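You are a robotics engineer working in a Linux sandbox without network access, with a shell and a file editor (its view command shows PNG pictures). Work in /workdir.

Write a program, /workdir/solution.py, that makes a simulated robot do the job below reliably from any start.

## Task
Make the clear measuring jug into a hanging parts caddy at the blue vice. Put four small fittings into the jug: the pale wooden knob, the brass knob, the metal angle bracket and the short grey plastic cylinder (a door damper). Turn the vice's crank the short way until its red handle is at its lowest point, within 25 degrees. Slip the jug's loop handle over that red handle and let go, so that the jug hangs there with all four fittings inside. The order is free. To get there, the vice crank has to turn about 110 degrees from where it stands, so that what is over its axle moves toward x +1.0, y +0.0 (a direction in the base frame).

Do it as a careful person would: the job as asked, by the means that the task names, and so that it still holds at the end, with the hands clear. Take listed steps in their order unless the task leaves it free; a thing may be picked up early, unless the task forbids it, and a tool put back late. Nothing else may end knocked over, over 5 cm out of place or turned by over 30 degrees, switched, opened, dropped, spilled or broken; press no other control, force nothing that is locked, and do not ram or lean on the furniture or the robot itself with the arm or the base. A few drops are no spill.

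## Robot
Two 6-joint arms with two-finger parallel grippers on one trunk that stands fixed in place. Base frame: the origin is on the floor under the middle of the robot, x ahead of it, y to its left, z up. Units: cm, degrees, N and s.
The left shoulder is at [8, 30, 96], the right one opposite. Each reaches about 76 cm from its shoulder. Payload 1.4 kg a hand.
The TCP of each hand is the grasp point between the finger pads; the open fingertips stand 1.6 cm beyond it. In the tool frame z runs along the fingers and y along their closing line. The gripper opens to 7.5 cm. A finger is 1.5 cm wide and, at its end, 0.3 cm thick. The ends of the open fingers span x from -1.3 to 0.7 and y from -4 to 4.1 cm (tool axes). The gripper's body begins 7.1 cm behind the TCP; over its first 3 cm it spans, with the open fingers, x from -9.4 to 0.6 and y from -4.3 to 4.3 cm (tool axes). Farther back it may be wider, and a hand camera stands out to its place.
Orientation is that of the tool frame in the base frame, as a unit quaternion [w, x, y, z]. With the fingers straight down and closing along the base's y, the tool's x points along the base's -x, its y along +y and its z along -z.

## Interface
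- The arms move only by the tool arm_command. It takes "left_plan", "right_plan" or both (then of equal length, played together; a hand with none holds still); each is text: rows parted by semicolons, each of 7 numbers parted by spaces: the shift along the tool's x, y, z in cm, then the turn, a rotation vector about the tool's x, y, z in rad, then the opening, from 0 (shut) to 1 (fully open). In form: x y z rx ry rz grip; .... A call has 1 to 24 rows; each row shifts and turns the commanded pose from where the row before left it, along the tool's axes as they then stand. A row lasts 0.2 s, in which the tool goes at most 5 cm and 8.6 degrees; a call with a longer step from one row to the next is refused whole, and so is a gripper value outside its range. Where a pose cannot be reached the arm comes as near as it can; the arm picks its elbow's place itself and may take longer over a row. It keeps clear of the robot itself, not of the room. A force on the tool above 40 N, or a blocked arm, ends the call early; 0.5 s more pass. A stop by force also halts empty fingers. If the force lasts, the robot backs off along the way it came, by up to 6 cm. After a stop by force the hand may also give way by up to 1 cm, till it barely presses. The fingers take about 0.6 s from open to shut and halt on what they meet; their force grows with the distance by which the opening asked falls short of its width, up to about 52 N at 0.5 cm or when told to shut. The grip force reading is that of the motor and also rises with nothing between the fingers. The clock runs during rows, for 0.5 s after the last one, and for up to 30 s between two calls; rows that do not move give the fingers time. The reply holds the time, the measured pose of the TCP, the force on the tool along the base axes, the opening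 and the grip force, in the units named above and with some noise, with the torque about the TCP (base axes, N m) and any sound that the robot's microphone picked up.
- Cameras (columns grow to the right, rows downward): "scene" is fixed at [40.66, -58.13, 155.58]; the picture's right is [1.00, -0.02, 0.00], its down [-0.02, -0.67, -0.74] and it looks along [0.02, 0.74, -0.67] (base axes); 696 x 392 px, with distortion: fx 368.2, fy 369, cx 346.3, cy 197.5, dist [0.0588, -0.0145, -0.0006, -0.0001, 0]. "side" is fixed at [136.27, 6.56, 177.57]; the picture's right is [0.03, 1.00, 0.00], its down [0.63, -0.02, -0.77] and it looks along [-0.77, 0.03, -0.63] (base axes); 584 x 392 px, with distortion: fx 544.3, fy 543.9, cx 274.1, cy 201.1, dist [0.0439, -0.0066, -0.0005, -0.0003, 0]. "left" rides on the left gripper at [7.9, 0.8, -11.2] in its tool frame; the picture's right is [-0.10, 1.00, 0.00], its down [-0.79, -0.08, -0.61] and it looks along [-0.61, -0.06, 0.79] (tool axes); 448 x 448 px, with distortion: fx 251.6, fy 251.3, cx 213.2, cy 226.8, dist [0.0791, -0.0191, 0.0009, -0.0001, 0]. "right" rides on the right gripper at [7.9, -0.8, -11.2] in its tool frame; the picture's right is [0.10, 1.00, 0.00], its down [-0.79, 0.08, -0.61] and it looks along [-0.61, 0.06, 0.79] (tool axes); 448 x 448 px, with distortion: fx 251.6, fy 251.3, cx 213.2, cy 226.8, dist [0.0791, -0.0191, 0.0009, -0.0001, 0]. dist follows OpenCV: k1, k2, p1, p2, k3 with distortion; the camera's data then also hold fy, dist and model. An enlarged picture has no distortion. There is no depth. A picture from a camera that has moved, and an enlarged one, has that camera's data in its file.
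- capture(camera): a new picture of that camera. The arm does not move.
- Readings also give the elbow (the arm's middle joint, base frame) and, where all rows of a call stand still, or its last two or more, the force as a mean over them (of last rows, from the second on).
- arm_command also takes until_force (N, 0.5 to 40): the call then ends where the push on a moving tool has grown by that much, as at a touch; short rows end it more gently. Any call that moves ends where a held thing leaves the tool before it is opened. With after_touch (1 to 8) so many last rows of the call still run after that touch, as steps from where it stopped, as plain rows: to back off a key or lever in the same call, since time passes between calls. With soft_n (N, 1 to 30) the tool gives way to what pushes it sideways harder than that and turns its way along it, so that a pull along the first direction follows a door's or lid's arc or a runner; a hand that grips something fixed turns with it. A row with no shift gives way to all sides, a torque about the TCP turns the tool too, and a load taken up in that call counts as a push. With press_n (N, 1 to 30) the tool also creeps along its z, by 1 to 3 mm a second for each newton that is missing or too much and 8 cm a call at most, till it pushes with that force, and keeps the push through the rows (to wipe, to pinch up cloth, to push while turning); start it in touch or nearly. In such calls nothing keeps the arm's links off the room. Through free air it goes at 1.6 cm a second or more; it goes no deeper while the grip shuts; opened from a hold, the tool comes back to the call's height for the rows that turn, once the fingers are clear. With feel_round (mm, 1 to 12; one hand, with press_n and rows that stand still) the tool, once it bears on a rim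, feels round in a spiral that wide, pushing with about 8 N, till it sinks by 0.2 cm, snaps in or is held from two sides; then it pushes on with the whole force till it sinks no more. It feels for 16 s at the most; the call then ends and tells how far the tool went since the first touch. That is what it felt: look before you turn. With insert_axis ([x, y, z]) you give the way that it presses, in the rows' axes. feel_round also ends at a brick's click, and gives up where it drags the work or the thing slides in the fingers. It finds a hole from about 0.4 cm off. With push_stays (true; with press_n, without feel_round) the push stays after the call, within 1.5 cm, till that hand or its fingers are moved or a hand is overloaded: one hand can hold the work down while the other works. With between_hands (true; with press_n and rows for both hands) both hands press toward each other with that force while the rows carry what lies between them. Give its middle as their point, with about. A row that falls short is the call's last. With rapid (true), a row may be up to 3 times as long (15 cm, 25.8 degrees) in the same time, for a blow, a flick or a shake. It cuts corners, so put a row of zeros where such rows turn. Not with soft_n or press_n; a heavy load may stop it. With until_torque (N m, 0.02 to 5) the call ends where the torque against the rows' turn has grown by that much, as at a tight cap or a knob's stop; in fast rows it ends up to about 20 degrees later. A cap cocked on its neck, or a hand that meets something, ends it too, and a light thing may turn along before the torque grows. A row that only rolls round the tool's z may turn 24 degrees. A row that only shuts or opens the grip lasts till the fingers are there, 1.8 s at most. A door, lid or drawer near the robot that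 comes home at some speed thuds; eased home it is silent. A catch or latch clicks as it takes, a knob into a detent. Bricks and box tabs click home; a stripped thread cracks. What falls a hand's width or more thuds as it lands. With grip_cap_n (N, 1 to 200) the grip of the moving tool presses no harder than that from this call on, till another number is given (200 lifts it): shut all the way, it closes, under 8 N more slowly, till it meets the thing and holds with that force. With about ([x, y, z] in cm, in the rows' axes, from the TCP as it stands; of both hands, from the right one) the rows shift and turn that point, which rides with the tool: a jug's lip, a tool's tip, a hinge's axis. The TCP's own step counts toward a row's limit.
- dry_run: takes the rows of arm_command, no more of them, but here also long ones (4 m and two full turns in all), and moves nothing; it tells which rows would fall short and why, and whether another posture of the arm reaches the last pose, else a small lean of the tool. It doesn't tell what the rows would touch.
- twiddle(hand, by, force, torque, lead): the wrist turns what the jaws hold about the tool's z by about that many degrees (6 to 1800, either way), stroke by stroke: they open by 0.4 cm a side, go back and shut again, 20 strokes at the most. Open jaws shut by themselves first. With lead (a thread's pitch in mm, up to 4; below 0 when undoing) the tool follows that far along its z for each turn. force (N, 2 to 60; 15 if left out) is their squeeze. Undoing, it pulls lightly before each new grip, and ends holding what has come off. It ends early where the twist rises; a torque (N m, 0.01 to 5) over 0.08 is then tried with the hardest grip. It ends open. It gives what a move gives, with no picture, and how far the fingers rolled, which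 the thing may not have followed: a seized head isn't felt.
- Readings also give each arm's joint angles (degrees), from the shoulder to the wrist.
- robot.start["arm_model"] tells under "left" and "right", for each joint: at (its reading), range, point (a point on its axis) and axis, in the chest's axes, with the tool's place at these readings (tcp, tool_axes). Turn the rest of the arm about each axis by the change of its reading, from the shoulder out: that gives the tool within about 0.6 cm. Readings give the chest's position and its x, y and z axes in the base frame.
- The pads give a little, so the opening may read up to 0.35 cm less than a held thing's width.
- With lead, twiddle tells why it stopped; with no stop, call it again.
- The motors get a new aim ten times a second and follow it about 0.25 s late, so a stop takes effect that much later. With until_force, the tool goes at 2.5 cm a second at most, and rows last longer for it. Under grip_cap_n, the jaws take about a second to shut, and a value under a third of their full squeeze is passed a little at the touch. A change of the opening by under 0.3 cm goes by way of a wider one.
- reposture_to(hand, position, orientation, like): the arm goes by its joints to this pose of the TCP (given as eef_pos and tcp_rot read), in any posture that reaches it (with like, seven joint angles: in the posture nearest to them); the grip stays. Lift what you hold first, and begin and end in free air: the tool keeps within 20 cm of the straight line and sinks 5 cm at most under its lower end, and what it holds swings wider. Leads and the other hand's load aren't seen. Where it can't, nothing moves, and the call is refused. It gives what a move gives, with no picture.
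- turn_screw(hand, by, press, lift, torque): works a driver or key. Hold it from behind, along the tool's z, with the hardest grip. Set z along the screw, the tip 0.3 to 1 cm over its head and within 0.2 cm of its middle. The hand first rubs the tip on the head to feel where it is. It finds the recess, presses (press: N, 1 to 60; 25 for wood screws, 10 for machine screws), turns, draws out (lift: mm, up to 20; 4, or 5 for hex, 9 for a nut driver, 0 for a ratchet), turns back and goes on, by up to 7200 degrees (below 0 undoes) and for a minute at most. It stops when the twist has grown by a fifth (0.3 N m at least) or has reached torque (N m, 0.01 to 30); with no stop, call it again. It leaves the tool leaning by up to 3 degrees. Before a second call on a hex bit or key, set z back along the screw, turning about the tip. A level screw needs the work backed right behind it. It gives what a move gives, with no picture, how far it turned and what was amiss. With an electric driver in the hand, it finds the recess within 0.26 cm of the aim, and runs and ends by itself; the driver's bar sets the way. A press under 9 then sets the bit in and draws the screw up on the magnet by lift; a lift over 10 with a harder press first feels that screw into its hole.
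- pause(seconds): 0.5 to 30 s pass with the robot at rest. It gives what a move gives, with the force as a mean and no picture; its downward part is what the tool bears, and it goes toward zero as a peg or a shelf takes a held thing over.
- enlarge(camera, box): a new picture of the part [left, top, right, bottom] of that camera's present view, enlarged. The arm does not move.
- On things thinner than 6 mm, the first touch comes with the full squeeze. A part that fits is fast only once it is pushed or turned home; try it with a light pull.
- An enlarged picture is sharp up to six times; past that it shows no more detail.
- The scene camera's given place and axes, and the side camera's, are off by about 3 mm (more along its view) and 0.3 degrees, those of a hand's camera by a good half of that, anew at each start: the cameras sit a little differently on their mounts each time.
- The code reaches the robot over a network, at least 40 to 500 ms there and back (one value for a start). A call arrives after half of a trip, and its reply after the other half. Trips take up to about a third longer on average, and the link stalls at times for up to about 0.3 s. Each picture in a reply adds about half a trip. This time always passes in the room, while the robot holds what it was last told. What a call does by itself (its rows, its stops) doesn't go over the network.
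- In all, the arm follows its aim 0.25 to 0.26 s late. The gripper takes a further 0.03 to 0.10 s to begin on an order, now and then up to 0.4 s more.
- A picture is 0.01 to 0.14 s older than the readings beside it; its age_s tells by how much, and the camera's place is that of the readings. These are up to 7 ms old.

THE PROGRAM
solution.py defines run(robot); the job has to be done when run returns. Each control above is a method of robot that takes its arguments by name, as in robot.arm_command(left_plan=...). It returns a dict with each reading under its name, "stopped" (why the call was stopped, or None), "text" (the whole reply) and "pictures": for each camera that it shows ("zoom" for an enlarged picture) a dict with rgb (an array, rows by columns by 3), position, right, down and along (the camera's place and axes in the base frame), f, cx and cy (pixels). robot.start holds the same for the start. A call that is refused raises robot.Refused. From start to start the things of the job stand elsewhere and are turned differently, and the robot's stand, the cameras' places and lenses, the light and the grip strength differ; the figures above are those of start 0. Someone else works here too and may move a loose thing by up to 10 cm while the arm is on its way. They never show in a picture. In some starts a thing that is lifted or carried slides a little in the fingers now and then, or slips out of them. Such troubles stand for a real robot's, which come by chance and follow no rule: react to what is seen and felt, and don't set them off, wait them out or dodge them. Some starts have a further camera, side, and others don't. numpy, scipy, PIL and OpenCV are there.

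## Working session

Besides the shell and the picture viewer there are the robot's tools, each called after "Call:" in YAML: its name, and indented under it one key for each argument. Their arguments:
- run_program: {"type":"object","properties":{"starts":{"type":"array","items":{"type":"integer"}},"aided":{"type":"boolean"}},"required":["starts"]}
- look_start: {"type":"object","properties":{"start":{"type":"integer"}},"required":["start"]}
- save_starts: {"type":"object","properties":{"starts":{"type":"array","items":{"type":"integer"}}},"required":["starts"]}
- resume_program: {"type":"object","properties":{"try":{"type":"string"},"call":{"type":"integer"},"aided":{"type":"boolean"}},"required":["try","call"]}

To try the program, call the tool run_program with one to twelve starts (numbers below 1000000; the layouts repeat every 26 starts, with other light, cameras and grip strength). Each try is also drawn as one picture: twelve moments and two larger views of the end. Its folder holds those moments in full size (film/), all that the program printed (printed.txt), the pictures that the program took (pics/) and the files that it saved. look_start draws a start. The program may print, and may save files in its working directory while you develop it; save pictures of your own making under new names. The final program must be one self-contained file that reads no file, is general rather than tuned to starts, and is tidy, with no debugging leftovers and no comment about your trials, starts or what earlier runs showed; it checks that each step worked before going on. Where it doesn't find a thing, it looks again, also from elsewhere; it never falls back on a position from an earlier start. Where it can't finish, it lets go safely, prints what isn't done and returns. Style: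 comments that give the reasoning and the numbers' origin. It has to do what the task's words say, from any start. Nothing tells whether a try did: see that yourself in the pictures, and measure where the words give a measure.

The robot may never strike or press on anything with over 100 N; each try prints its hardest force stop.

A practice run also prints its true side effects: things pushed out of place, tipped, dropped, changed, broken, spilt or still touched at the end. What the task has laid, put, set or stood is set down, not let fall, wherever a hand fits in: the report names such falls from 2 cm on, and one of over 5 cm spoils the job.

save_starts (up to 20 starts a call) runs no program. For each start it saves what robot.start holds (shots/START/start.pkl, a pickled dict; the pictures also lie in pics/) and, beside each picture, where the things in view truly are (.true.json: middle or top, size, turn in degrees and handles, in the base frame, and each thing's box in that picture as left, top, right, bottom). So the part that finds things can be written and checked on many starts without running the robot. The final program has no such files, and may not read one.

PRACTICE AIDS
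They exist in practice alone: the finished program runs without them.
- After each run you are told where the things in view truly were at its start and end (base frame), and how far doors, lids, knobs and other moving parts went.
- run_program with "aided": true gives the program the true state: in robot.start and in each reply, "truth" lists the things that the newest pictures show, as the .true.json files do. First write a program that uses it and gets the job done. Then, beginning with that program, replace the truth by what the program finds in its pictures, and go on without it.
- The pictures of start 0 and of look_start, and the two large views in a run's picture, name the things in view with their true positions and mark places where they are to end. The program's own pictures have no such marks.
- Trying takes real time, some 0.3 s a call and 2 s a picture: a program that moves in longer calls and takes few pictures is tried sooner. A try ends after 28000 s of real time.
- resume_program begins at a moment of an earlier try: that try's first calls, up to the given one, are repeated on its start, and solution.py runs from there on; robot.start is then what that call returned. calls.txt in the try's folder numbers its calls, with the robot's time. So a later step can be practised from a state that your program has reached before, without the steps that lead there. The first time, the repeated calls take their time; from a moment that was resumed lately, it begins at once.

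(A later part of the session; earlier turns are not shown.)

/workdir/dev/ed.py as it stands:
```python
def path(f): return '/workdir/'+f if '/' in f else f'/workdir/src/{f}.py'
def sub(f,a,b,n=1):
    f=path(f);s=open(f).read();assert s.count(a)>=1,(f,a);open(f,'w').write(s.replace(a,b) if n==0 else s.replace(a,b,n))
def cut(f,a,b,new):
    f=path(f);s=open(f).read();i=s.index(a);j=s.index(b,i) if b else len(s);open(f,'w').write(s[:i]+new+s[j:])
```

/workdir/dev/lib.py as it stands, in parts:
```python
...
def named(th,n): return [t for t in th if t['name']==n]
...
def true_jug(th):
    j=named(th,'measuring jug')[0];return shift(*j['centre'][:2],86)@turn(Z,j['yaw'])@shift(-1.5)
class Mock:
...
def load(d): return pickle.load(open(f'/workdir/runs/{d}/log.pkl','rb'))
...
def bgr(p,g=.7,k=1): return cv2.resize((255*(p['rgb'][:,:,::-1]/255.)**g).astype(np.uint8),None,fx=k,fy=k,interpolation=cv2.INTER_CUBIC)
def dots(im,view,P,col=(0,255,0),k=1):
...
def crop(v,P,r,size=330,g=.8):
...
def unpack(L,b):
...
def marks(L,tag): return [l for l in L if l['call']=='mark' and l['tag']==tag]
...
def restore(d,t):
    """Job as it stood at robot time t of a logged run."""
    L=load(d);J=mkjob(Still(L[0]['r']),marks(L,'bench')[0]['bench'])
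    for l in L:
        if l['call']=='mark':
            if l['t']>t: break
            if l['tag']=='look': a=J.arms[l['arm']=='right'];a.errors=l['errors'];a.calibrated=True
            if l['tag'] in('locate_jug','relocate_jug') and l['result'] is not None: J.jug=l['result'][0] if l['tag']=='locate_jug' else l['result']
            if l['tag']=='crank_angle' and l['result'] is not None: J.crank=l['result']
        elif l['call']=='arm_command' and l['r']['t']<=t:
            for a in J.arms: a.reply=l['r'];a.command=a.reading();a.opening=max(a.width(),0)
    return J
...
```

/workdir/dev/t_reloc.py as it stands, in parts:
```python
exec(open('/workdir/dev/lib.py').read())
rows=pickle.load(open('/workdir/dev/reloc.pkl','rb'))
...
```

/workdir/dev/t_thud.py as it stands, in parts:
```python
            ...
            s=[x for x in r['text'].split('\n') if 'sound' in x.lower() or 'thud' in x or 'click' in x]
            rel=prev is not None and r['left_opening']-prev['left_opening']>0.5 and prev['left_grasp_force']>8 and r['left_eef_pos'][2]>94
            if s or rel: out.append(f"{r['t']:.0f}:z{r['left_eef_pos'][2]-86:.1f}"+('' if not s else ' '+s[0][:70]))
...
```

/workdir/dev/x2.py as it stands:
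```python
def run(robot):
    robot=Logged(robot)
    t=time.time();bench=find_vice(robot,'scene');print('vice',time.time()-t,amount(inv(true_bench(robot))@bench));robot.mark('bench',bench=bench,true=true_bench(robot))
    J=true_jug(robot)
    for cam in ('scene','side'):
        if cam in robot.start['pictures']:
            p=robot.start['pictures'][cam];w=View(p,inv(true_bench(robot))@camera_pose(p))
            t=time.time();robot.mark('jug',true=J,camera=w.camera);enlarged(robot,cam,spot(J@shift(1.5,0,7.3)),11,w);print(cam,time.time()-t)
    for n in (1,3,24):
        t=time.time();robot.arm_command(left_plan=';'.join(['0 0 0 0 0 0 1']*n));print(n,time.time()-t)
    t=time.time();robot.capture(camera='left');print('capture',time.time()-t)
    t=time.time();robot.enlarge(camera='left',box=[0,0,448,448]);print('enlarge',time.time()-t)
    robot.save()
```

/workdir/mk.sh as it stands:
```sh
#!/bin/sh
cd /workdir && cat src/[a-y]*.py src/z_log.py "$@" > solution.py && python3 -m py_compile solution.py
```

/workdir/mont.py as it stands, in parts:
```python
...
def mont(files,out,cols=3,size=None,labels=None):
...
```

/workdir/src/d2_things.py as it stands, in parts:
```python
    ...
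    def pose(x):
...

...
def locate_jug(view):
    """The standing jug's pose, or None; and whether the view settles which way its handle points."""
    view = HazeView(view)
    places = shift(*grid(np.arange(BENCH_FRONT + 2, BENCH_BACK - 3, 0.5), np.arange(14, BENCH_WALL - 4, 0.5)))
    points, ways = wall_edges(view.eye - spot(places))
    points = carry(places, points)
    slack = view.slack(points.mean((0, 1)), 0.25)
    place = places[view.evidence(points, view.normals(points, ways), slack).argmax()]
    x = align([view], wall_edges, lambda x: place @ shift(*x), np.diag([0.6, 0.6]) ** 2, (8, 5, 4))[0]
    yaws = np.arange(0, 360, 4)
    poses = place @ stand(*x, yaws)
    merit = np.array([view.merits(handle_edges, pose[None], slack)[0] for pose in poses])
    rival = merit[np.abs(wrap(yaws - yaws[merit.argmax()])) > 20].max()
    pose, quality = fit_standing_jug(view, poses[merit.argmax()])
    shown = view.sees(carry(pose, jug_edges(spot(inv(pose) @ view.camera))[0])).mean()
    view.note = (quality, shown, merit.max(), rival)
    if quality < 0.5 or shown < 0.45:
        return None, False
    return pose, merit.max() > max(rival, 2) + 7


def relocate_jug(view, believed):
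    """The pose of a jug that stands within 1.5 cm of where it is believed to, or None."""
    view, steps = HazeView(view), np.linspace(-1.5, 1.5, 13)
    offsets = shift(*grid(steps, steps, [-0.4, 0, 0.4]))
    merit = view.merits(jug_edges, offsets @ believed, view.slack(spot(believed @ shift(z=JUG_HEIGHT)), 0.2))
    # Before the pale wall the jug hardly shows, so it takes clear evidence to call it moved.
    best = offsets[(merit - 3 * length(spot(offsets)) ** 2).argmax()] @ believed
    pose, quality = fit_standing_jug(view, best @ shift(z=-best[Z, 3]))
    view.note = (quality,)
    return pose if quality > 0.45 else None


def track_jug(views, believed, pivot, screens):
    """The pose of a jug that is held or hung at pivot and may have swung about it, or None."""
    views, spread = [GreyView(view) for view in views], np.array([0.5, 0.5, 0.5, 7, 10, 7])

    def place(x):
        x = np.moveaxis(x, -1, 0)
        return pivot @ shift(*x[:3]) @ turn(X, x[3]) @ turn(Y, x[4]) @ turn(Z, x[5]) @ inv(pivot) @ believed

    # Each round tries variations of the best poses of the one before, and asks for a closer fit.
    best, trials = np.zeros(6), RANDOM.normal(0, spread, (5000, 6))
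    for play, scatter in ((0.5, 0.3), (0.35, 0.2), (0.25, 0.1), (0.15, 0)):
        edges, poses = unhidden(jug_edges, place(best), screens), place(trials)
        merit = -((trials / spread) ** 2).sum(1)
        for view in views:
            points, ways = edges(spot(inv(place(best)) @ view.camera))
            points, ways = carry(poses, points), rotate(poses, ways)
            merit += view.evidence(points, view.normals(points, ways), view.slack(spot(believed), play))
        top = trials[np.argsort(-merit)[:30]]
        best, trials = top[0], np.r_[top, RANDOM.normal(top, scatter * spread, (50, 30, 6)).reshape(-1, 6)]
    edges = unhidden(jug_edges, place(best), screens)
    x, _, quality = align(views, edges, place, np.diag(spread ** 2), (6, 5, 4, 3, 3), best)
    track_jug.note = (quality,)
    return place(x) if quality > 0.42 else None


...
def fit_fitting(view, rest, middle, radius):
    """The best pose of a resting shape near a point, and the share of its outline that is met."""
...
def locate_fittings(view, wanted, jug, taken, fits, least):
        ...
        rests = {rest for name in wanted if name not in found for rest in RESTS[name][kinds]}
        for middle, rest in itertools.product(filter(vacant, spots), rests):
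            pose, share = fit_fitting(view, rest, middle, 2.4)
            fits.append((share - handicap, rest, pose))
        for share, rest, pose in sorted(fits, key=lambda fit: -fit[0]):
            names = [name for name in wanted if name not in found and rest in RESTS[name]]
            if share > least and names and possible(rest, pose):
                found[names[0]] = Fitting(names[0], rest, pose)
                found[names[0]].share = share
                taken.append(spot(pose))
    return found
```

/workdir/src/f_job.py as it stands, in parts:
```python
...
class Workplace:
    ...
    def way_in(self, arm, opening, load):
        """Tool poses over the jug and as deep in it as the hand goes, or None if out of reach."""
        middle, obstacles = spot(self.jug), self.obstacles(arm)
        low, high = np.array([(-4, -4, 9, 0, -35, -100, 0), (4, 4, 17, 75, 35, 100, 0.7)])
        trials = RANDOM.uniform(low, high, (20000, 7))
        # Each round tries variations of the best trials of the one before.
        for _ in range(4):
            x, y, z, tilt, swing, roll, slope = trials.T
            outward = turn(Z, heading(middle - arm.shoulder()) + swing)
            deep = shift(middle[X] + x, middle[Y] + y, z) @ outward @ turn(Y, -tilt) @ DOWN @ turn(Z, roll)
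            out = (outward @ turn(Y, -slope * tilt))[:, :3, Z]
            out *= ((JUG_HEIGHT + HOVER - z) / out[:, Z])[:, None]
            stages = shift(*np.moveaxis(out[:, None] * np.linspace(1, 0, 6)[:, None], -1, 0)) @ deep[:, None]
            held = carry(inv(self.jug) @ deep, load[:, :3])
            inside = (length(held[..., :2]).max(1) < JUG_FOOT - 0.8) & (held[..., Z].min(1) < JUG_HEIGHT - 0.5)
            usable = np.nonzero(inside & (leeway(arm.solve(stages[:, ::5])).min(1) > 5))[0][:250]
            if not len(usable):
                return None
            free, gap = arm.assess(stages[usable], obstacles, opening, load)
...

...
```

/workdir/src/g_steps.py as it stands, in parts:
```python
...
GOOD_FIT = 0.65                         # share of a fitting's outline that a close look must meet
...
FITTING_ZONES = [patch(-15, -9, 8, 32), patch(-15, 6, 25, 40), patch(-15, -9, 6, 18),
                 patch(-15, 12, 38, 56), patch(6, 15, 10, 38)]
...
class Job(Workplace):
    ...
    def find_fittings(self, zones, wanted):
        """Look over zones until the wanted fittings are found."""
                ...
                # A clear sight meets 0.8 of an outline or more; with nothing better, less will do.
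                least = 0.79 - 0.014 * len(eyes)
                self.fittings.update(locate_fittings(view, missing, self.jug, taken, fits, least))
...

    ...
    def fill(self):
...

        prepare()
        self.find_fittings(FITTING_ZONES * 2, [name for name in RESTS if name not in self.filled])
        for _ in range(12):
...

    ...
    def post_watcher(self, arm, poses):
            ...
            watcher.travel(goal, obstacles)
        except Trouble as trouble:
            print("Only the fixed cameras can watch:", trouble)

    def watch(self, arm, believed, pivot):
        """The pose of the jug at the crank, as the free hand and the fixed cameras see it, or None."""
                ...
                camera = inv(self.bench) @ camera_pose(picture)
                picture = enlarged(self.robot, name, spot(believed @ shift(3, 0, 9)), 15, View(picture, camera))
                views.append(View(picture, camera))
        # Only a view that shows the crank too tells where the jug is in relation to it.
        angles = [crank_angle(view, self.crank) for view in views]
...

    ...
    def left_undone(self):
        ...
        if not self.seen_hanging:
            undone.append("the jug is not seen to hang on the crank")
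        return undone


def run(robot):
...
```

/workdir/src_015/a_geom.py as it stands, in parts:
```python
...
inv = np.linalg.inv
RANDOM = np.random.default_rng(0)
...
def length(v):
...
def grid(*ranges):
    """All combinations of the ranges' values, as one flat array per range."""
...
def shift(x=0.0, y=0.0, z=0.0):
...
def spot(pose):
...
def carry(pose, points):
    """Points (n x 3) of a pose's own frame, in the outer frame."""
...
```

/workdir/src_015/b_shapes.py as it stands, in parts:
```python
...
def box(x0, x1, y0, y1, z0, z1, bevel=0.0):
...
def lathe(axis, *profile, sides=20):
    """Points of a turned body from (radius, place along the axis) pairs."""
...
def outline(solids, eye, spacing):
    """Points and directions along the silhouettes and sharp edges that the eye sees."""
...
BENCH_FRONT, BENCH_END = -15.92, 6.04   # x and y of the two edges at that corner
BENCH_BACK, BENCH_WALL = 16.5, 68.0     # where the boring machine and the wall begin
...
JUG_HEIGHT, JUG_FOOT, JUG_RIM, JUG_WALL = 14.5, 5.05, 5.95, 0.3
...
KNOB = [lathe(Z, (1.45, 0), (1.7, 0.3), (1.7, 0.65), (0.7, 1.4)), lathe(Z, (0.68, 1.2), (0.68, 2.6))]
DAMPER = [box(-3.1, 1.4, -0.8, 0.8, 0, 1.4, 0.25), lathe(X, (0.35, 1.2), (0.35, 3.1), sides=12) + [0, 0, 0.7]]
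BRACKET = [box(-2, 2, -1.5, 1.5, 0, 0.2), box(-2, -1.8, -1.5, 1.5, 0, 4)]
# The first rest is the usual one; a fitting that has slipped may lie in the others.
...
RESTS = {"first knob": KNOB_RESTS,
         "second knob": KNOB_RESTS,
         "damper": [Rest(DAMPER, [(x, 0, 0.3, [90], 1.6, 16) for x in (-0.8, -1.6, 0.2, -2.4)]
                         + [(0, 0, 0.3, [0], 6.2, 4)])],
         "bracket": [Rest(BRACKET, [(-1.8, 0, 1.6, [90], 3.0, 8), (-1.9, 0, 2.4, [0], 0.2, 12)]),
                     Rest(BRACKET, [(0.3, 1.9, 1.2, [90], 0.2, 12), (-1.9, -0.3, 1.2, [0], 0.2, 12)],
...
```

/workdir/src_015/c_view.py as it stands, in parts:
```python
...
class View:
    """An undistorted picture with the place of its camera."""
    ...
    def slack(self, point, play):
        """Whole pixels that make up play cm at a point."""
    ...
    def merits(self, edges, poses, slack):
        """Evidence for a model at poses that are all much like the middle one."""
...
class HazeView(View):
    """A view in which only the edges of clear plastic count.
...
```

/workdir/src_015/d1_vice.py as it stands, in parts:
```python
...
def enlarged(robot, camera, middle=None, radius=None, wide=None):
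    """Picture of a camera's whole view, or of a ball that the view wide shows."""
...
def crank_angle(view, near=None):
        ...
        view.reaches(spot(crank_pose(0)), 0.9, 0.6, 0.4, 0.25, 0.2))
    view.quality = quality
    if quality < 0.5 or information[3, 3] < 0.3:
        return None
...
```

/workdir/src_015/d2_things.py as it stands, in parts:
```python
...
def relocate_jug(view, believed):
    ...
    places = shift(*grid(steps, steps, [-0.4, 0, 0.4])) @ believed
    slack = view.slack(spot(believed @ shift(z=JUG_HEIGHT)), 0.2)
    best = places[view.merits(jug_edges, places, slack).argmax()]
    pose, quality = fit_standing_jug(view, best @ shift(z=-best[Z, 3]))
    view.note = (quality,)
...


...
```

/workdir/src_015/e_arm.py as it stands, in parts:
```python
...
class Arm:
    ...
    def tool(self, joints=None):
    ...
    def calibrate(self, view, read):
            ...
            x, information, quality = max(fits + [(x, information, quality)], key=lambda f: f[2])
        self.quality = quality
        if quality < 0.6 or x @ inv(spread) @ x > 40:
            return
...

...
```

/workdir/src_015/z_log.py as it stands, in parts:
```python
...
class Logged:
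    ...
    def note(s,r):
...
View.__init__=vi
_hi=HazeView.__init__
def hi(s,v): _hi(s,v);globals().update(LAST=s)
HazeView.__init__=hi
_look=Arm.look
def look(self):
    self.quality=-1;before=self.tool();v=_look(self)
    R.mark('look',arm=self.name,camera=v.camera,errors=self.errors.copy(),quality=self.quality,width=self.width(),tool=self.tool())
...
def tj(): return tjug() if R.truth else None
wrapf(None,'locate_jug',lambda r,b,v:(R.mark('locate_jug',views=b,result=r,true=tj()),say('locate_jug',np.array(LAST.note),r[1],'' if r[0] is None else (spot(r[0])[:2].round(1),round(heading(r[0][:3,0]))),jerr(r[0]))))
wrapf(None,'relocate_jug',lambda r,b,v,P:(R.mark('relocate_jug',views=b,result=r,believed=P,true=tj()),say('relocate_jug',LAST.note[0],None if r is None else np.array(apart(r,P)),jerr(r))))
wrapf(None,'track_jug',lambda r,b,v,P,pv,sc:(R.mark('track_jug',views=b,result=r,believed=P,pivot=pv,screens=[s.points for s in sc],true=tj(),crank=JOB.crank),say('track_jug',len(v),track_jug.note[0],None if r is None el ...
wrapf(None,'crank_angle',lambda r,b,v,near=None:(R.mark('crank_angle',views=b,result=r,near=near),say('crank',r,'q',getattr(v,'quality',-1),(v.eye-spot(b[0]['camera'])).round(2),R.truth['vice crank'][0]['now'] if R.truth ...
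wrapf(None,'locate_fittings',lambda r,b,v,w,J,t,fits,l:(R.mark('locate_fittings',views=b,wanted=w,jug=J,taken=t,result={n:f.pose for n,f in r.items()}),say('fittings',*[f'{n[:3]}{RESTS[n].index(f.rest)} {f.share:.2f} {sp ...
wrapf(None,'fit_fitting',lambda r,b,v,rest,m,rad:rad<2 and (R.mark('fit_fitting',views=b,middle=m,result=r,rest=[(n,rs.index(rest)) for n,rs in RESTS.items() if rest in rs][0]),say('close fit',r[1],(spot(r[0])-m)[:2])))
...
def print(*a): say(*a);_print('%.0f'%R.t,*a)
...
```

```bash
cd /workdir && cat > /tmp/a.py <<'E'
exec(open('/workdir/dev/lib.py').read())
for d,t0,t1 in (('016_start57',289,302),):
    L=load(d);B=marks(L,'bench')[0]['bench'];print(d)
    for l in L:
        if l['call']=='arm_command' and t0<l['r']['t']<t1:
            th=l['r'].get('truth') or [];j=named(th,'measuring jug')
            print(round(l['r']['t'],1),'open',l['r']['left_opening'],l['r']['left_grasp_force'],np.array(l['r']['left_eef_pos']),j and (j[0]['centre'],j[0]['tilt']),l['kw']['left_plan'].count(';')+1,l['r']['stopped'],l['r']['text'][-20:].replace('\n',' ') if 'heard' in l['r']['text'] else '')
E
python3 /tmp/a.py; grep -n -B8 -A3 "left the tool" runs/014_start28/trace.txt | cut -c1-150; grep -l "left the tool" runs/*/trace.txt; grep -c "do not hold" runs/01[2-6]*/trace.txt | grep -v ':0'
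```

```text
016_start57
289.2 open 3.58 0.1 [65.24 27.61 98.42] ([65.5, 33.5, 93.2], 0) 3 None 
290.8 open 0.64 50.0 [65.26 27.67 98.45] ([66.0, 33.4, 93.3], 0) 3 None 
292.6 open 0.62 49.9 [65.07 27.4  99.93] ([65.6, 33.2, 94.6], 1) 6 None 
298.8 open 0.0 38.7 [ 63.83  26.82 114.42] ([66.8, 28.4, 93.2], 0) 12 stopped in row 10 (left hand): the held thing left the tool; the commanded pose is now the measured one 
34-257  look l q 0.91 True moved 0.10 0.08 eye [-16.  48.  29.]
35-257 fittings
36-266  look l q 0.89 True moved 0.16 0.05 eye [-26.  26.  34.]
37-266 fittings
38-266 plan left -103 40 None
39-279  look l q -1 False moved 0.02 0.00 eye [-15.  40.  24.]
40-279 relocate_jug 0.89 [0.13 1.07] err [ 0.5 -0.3  0.   0.   0.   1.1]
41-295 took left 0.51 mass 0.24
42:300 STOP stopped in row 8 (left hand): the held thing left the tool; the commanded pose is now the measured one
43:300 Trouble: the left arm stopped: stopped in row 8 (left hand): the held thing left the tool; the commanded pose is now the measured one
44-306  look l q 0.84 True moved 0.02 0.03 eye [-29.  26.  47.]
45-306 locate_jug [ 0.9   0.92 11.98  2.91] True (array([ 0.6, 31.1]), -6) err [ 0.2 -0.2  0.   0.   0.  -0.4]
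46-306 plan left -133 40 None
runs/012_start16/trace.txt
runs/013_start15/trace.txt
runs/013_start21/trace.txt
runs/014_start28/trace.txt
runs/014_start35/trace.txt
runs/016_start57/trace.txt
runs/015_start41/trace.txt:1
runs/016_start50/trace.txt:1
runs/016_start51/trace.txt:1
```

```bash
cd /workdir && for s in 53 55 56; do grep -B3 -A6 "not where" runs/016_start$s/trace.txt | grep -v ' look' | cut -c1-120; grep -m2 'fittings' runs/016_start$s/trace.txt; echo; done; cat > /tmp/a.py <<'E'
exec(open('/workdir/dev/lib.py').read())
ims=[]
for d in ('016_start53','016_start55','016_start56'):
    L=load(d)
    for m in marks(L,'fit_fitting'):
        if m['result'][1]<0.76 and len(ims)<7:
            v=unpack(L,m['views'][0]);rest=RESTS[m['rest'][0]][m['rest'][1]];P=m['result'][0]
            im,draw=crop(v,spot(P)+[0,0,1],5,300);draw(carry(P,outline(rest.solids,spot(inv(P)@v.camera),.25)[0]));ims.append(im)
L=load('016_start50');m=[m for m in marks(L,'locate_fittings') if 305<m['t']<312][0];v=unpack(L,m['views'][0]);P=m['result']['damper']
im,draw=crop(v,spot(P),9,300);draw(carry(P,outline(RESTS['damper'][0].solids,spot(inv(P)@v.camera),.25)[0]));ims.append(im)
mont(ims,'/workdir/v/weak.png',4,labels=list(range(len(ims))))
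E
python3 /tmp/a.py
```

```text
227 PUT IN damper
237 close fit 0.61 [0.05 0.03]
237 Trouble: the bracket is not where it was
242 fittings bra0 0.93 [-11.2  17.3]
250 close fit 0.75 [0.07 0.1 ]
260 took left 0.15 mass 0.05
 66 fittings fir0 0.97 [-10.5   8.2] dam0 0.95 [-12.1  21.8] sec0 0.91 [ 0.4 28.9] bra0 0.86 [-11.3  17.3]
242 fittings bra0 0.93 [-11.2  17.3]

132 PUT IN second knob
140 close fit 0.64 [-0.07 -0.33]
140 Trouble: the bracket is not where it was
144 fittings bra0 0.96 [-13.2  16.5]
151 close fit 0.75 [ 0.01 -0.09]
164 took left 2.88 mass 0.00
 67 fittings dam0 1.00 [-12.1  22.3] fir0 0.94 [-10.   10.5] sec0 0.94 [-12.5  27.1]
 77 fittings

190 PUT IN bracket
197 close fit 0.63 [-0.15  0.01]
197 Trouble: the second knob is not where it was
203 fittings sec0 0.86 [-9.2 11.6]
210 close fit 0.69 [-0.18 -0.  ]
224 took left 1.24 mass -0.03
 58 fittings dam0 0.96 [-12.6  19.4] fir0 0.90 [-2.6 30.2] sec0 0.88 [-9.2 11.6]
 67 fittings bra0 0.88 [-12.   27.3]
```

View /workdir/v/weak.png

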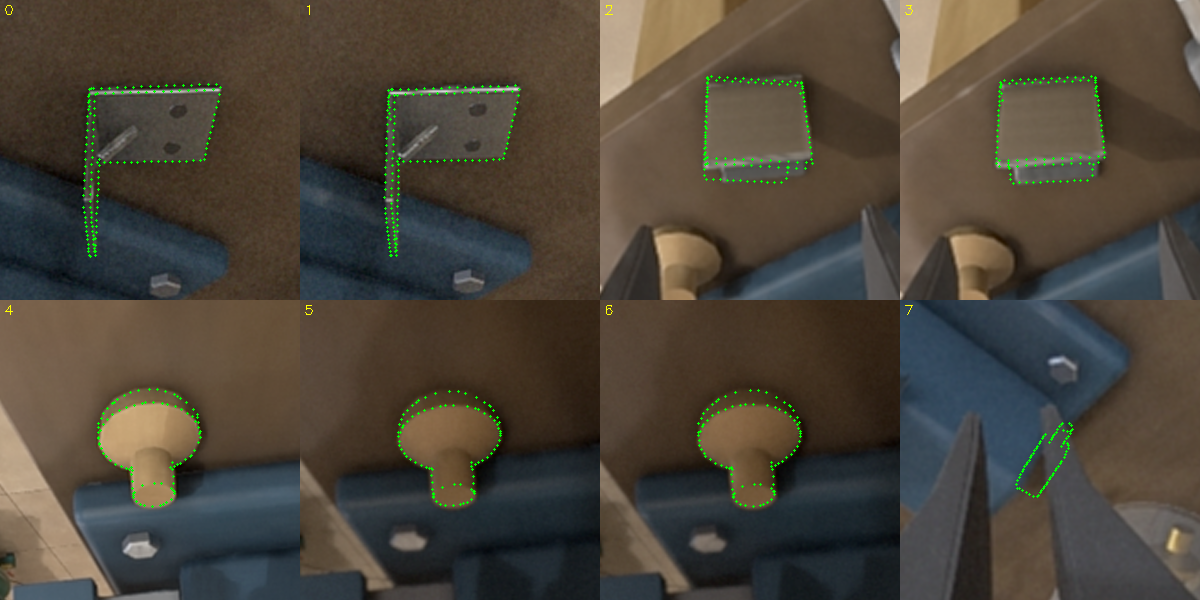

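```bash
cd /workdir && cat > /tmp/a.py <<'E'
exec(open('/workdir/dev/lib.py').read())
L=load('016_start50');m=[m for m in marks(L,'locate_fittings') if 305<m['t']<312][0];v=unpack(L,m['views'][0]);P=m['result']['damper']
im=bgr(v.pic,.7,2);mask=cv2.resize(v.free,None,fx=2,fy=2,interpolation=cv2.INTER_NEAREST)
c,_=cv2.findContours(mask,cv2.RETR_LIST,cv2.CHAIN_APPROX_NONE);cv2.drawContours(im,c,-1,(0,0,255),1)
rest=RESTS['damper'][0];dots(im,v,carry(P,outline(rest.solids,spot(inv(P)@v.camera),.25)[0]),k=2)
cv2.imwrite('/workdir/v/mask.png',im);print(fit_fitting(v,rest,spot(P),1.0)[1])
m=[m for m in marks(L,'locate_fittings') if 295<m['t']<300][0];v=unpack(L,m['views'][0]);print(fit_fitting(v,rest,spot(P),1.0))
im2=bgr(v.pic,.7,2);dots(im2,v,carry(P,outline(rest.solids,spot(inv(P)@v.camera),.25)[0]),k=2)
cv2.imwrite('/workdir/v/mask.png',np.hstack([im,im2])[100:700])
E
python3 /tmp/a.py
```

```text
0.33421052631578946
(array([[ 0.99, -0.12,  0.  ,  2.08],
       [ 0.12,  0.99,  0.  , 24.24],
       [ 0.  ,  0.  ,  1.  ,  0.  ],
       [ 0.  ,  0.  ,  0.  ,  1.  ]]), np.float64(0.3965962797403335))
```

View /workdir/v/mask.png

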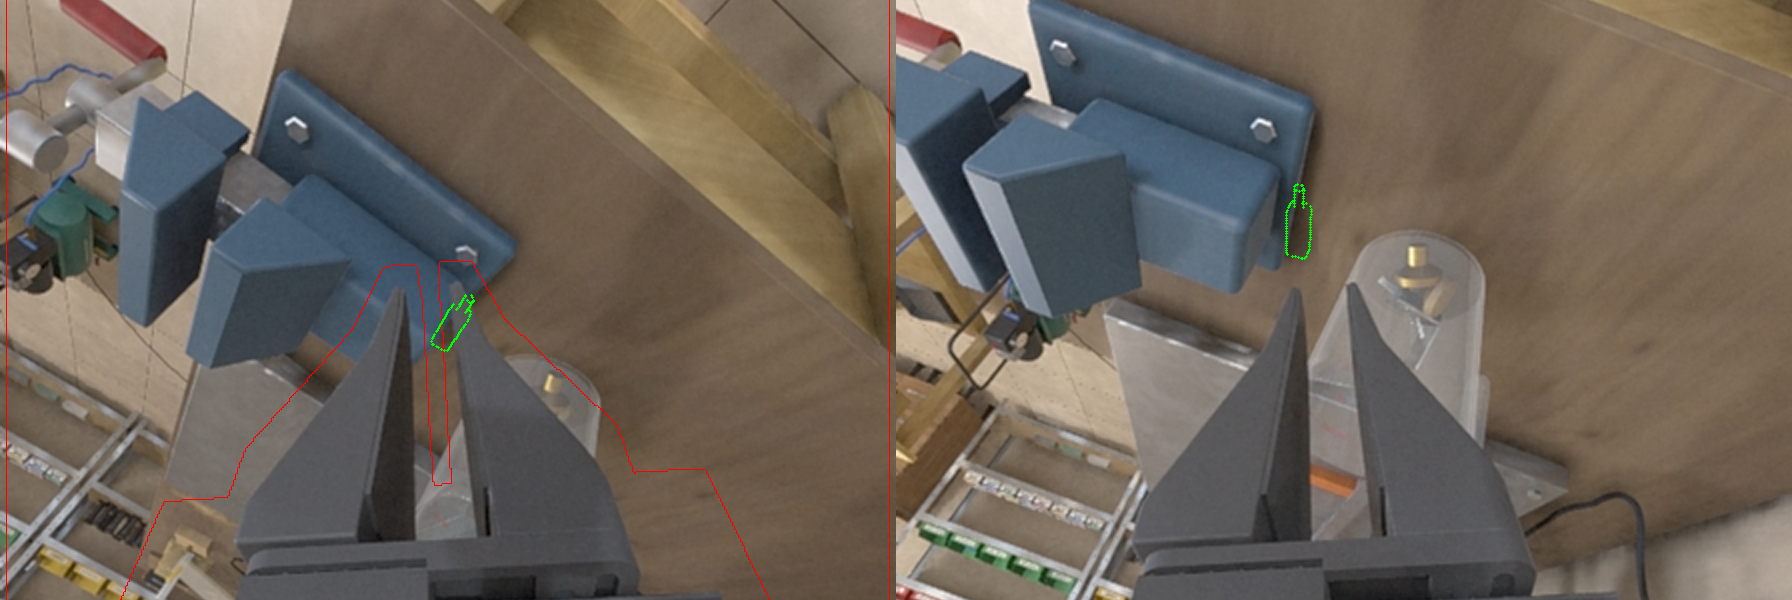

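```bash
cd /workdir && cat > /tmp/e.py <<'E'
exec(open('/workdir/dev/ed.py').read())
sub('e_arm','        self.quality = quality\n','')
sub('d1_vice','    view.quality = quality\n','')
sub('d2_things','    view.note = (quality, shown, merit.max(), rival)\n','')
sub('d2_things','    view.note = (quality,)\n','')
sub('d2_things','    track_jug.note = (quality,)\n','')
sub('d2_things','                found[names[0]].share = share\n','')
sub('z_log','''_hi=HazeView.__init__
def hi(s,v): _hi(s,v);globals().update(LAST=s)
HazeView.__init__=hi
''','''QS=[];SHARES={}
_al=align
def align(*a,**k):
    r=_al(*a,**k);QS.append(r[2]);return r
_ff=fit_fitting
def fit_fitting(*a):
    r=_ff(*a);SHARES[r[0].tobytes()]=r[1];return r
''')
sub('z_log','self.quality=-1;before=self.tool();v=_look(self)','QS.clear();before=self.tool();v=_look(self);self.quality=max(QS,default=-1)')
sub('z_log',"np.array(LAST.note),r[1]","QS[-1],r[1]")
sub('z_log',"LAST.note[0]","QS[-1]")
sub('z_log',"track_jug.note[0]","QS[-1]")
sub('z_log',"getattr(v,'quality',-1)","QS[-1]")
sub('z_log',"{f.share:.2f}","{SHARES[f.pose.tobytes()]:.2f}")
E
python3 /tmp/e.py && ./mk.sh && cat src/[a-y]*.py > /tmp/final.py && awk 'length>108{print FILENAME": "FNR": "length}' src/[a-y]*.py; python3 -m pyflakes /tmp/final.py 2>&1 | head; python3 -m pycodestyle --max-line-length=112 /tmp/final.py 2>&1 | head; python3 - <<'E'
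import re,ast
s=open('/tmp/final.py').read();t=ast.parse(s)
names=set()
for n in ast.walk(t):
    if isinstance(n,(ast.FunctionDef,ast.ClassDef)): names.add(n.name)
    if isinstance(n,ast.Name) and isinstance(n.ctx,ast.Store): names.add(n.id)
    if isinstance(n,ast.Attribute) and isinstance(n.ctx,ast.Store): names.add(n.attr)
    if isinstance(n,ast.arg): names.add(n.arg)
loads={n.id for n in ast.walk(t) if isinstance(n,ast.Name) and isinstance(n.ctx,ast.Load)}|{n.attr for n in ast.walk(t) if isinstance(n,ast.Attribute) and isinstance(n.ctx,ast.Load)}
print('unused',names-loads)
for f in ast.walk(t):
    if isinstance(f,ast.FunctionDef):
        st={n.id for n in ast.walk(f) if isinstance(n,ast.Name) and isinstance(n.ctx,ast.Store)}|{a.arg for a in f.args.args}
        ld={n.id for n in ast.walk(f) if isinstance(n,ast.Name) and isinstance(n.ctx,ast.Load)}
        if st-ld-{'_','self'}: print(f.name,st-ld-{'_','self'})
E
wc /tmp/final.py; for f in src/[a-y]*.py; do tail -c 30 $f | od -c | tail -2 | head -1; done
```

```text
src/b_shapes.py: 212: 110
src/d2_things.py: 55: 110
src/d2_things.py: 76: 109
src/f_job.py: 129: 109
src/f_job.py: 131: 111
src/g_steps.py: 348: 112
python3.13: No module named pyflakes
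python3.13: No module named pycodestyle
unused {'_'}
 2030 12176 98149 /tmp/final.py
0000020   )   ,       n   a   n   =   -   9   9   )  \n  \n  \n
0000020   .   7   ,       2   .   2   ]   ]   ]   )  \n  \n  \n
0000020       w   a   y   s   [   n   e   a   r   ]  \n  \n  \n
0000020   n       n   e   a   r       +       x   [   3   ]  \n
0000020       r   e   t   u   r   n       f   o   u   n   d  \n
0000020   t   .   a   r   g   m   a   x   (   )   ]  \n  \n  \n
0000020   s   [   g   ]   ,       p   l   a   c   e  \n  \n  \n
0000020   e   l   s   e       "   D   o   n   e   .   "   )  \n
```

```bash
cd /workdir && python3 - <<'E'
import glob,re,collections
C=collections.Counter();sh=[]
for f in sorted(glob.glob('runs/01[3-6]*/trace.txt')):
    n=0;k=0
    for l in open(f):
        if ' fittings' in l and k<4:
            n+=1;m=re.findall(r'(\w{3}\d) (\d\.\d\d)',l);k+=len(m);sh+=[(float(b),a,f[5:-10]) for a,b in m]
        if 'close fit' in l: break
    C[n,k]+=1
    if n>3 or k<4: print(f,n,k)
print(sorted(C.items()));print(sorted(sh)[:10])
E
```

```text
runs/013_start18/trace.txt 4 4
runs/013_start19/trace.txt 6 4
runs/014_start31/trace.txt 6 4
[((1, 4), 38), ((2, 4), 4), ((3, 4), 3), ((4, 4), 1), ((6, 4), 2)]
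[(0.72, 'bra1', '014_start31'), (0.79, 'bra0', '013_start18'), (0.79, 'bra0', '014_start33'), (0.8, 'sec0', '015_start27'), (0.81, 'bra0', '015_start44'), (0.81, 'bra0', '015_start45'), (0.82, 'bra0', '013_start19'), (0.82, 'bra0', '015_start39'), (0.82, 'sec0', '013_start18'), (0.82, 'sec0', '013_start8')]
```

```bash
cd /workdir && cat > /tmp/e.py <<'E'
exec(open('/workdir/dev/ed.py').read())
import re
for f in('d1_vice','d2_things'):
    s=open(path(f)).read().rstrip('\n')+'\n\n\n';open(path(f),'w').write(s)
for f in('d2_things','f_job'):
    s=open(path(f)).read().replace('trials','samples');open(path(f),'w').write(s)
sub('b_shapes','''DAMPER = [box(-3.1, 1.4, -0.8, 0.8, 0, 1.4, 0.25), lathe(''','''DAMPER = [box(-3.1, 1.4, -0.8, 0.8, 0, 1.4, 0.25),
          lathe(''')
sub('d2_things','''    places = shift(*grid(np.arange(BENCH_FRONT + 2, BENCH_BACK - 3, 0.5), np.arange(14, BENCH_WALL - 4, 0.5)))
''','''    xs, ys = np.arange(BENCH_FRONT + 2, BENCH_BACK - 3, 0.5), np.arange(14, BENCH_WALL - 4, 0.5)
    places = shift(*grid(xs, ys))
''')
sub('d2_things','''    merit = view.merits(jug_edges, offsets @ believed, view.slack(spot(believed @ shift(z=JUG_HEIGHT)), 0.2))
''','''    slack = view.slack(spot(believed @ shift(z=JUG_HEIGHT)), 0.2)
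    merit = view.merits(jug_edges, offsets @ believed, slack)
''')
sub('d2_things','''        best, samples = top[0], np.r_[top, RANDOM.normal(top, scatter * spread, (50, 30, 6)).reshape(-1, 6)]
''','''        varied = RANDOM.normal(top, scatter * spread, (50, *top.shape))
        best, samples = top[0], np.r_[top, varied.reshape(-1, 6)]
''')
sub('f_job','''            stages = shift(*np.moveaxis(out[:, None] * np.linspace(1, 0, 6)[:, None], -1, 0)) @ deep[:, None]
''','''            rises = out[:, None] * np.linspace(1, 0, 6)[:, None]
            stages = shift(*np.moveaxis(rises, -1, 0)) @ deep[:, None]
''')
sub('f_job','''            inside = (length(held[..., :2]).max(1) < JUG_FOOT - 0.8) & (held[..., Z].min(1) < JUG_HEIGHT - 0.5)
''','''            inside = length(held[..., :2]).max(1) < JUG_FOOT - 0.8
            inside &= held[..., Z].min(1) < JUG_HEIGHT - 0.5
''')
sub('g_steps','''                picture = enlarged(self.robot, name, spot(believed @ shift(3, 0, 9)), 15, View(picture, camera))
                views.append(View(picture, camera))
''','''                wide, middle = View(picture, camera), spot(believed @ shift(3, 0, 9))
                views.append(View(enlarged(self.robot, name, middle, 15, wide), camera))
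''')
sub('g_steps','least = 0.79 - 0.014 * len(eyes)','least = max(0.79 - 0.014 * len(eyes), GOOD_FIT)')
sub('g_steps','self.find_fittings(FITTING_ZONES * 2,','self.find_fittings(FITTING_ZONES * 3,')
sub('g_steps','''            except Trouble as trouble:
                print("Trouble:", trouble)

    def withdraw''','''            except (Trouble, ValueError) as trouble:    # the latter from the NaN of a pose out of reach
                print("Trouble:", trouble)

    def withdraw''')
sub('g_steps','''            undone.append("the jug is not seen to hang on the crank")
        return undone
''','''            undone.append("the jug is not seen to hang on the crank")
        return undone + [f"the {arm.name} hand has found no place to put down what it holds"
                         for arm in self.arms if len(arm.load)]
''')
E
python3 /tmp/e.py && ./mk.sh && awk 'length>108{print FILENAME": "FNR": "length}' src/[a-y]*.py; cat src/[a-y]*.py | grep -n -i -E "trial|start|earlier|debug|run " ; python3 dev/dry.py - 3 9 | cut -c1-200
```

```text
120:# Link lengths and ranges are those of robot.start["arm_model"]. Side is +1
243:        start, run = solid.edges[:, 0], solid.edges[:, 1] - solid.edges[:, 0]
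244:        facing = np.einsum("ijk,ik->ij", solid.normals, eye - start) > 0
285:CRANK_START = 70.0                      # from the top toward +x: the task's 110 short of 180
510:        """Picture directions across edges that run through points along ways."""
511:        run = unit(self.pixels(points + 0.01 * ways) - self.pixels(points))
599:def align(views, edges, place, spread, reaches, start=None):
607:    x = np.zeros(len(spread)) if start is None else np.array(start, float)
683:             + mean(redness(view), peg_points(CRANK_START)))
712:    rows, columns = robot.start["pictures"][camera]["rgb"].shape[:2]
741:        bench = find_vice(robot, camera) if camera in robot.start["pictures"] else None
750:        angles = np.arange(CRANK_START - 40, 270, 3)
923:    This view's fits (share, rest, pose) are added to those of earlier views.
986:        self.reply = robot.start
992:        picture = robot.start["pictures"][name]
1106:        """Run through joint angles that begin where the arm is, easing in and out."""
1115:        # Fade the standing command out, so that the move starts without a jump.
1131:        start = self.tool()
1132:        path = self.solve(np.array([between(start, goal, p) for p in np.linspace(0, 1, 12)]))
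1279:            fits = [align([view], vice_edges, place, spread, (14, 10, 8, 6, 4, 3, 3), start)
1280:                    for start in aims[np.argsort(-merit)[:12:3]]]
1294:        Steep is the range of elevations, unlike holds earlier eyes to keep away
1375:        self.crank = CRANK_START
1879:            if name in self.robot.start["pictures"]:
1880:                picture = self.robot.start["pictures"][name]
3 OK  93 18s l-40/50>[-10.  38.] | l-137/30 | hung tilt 50
9 OK  80 14s l-88/40 | hung tilt 40
```

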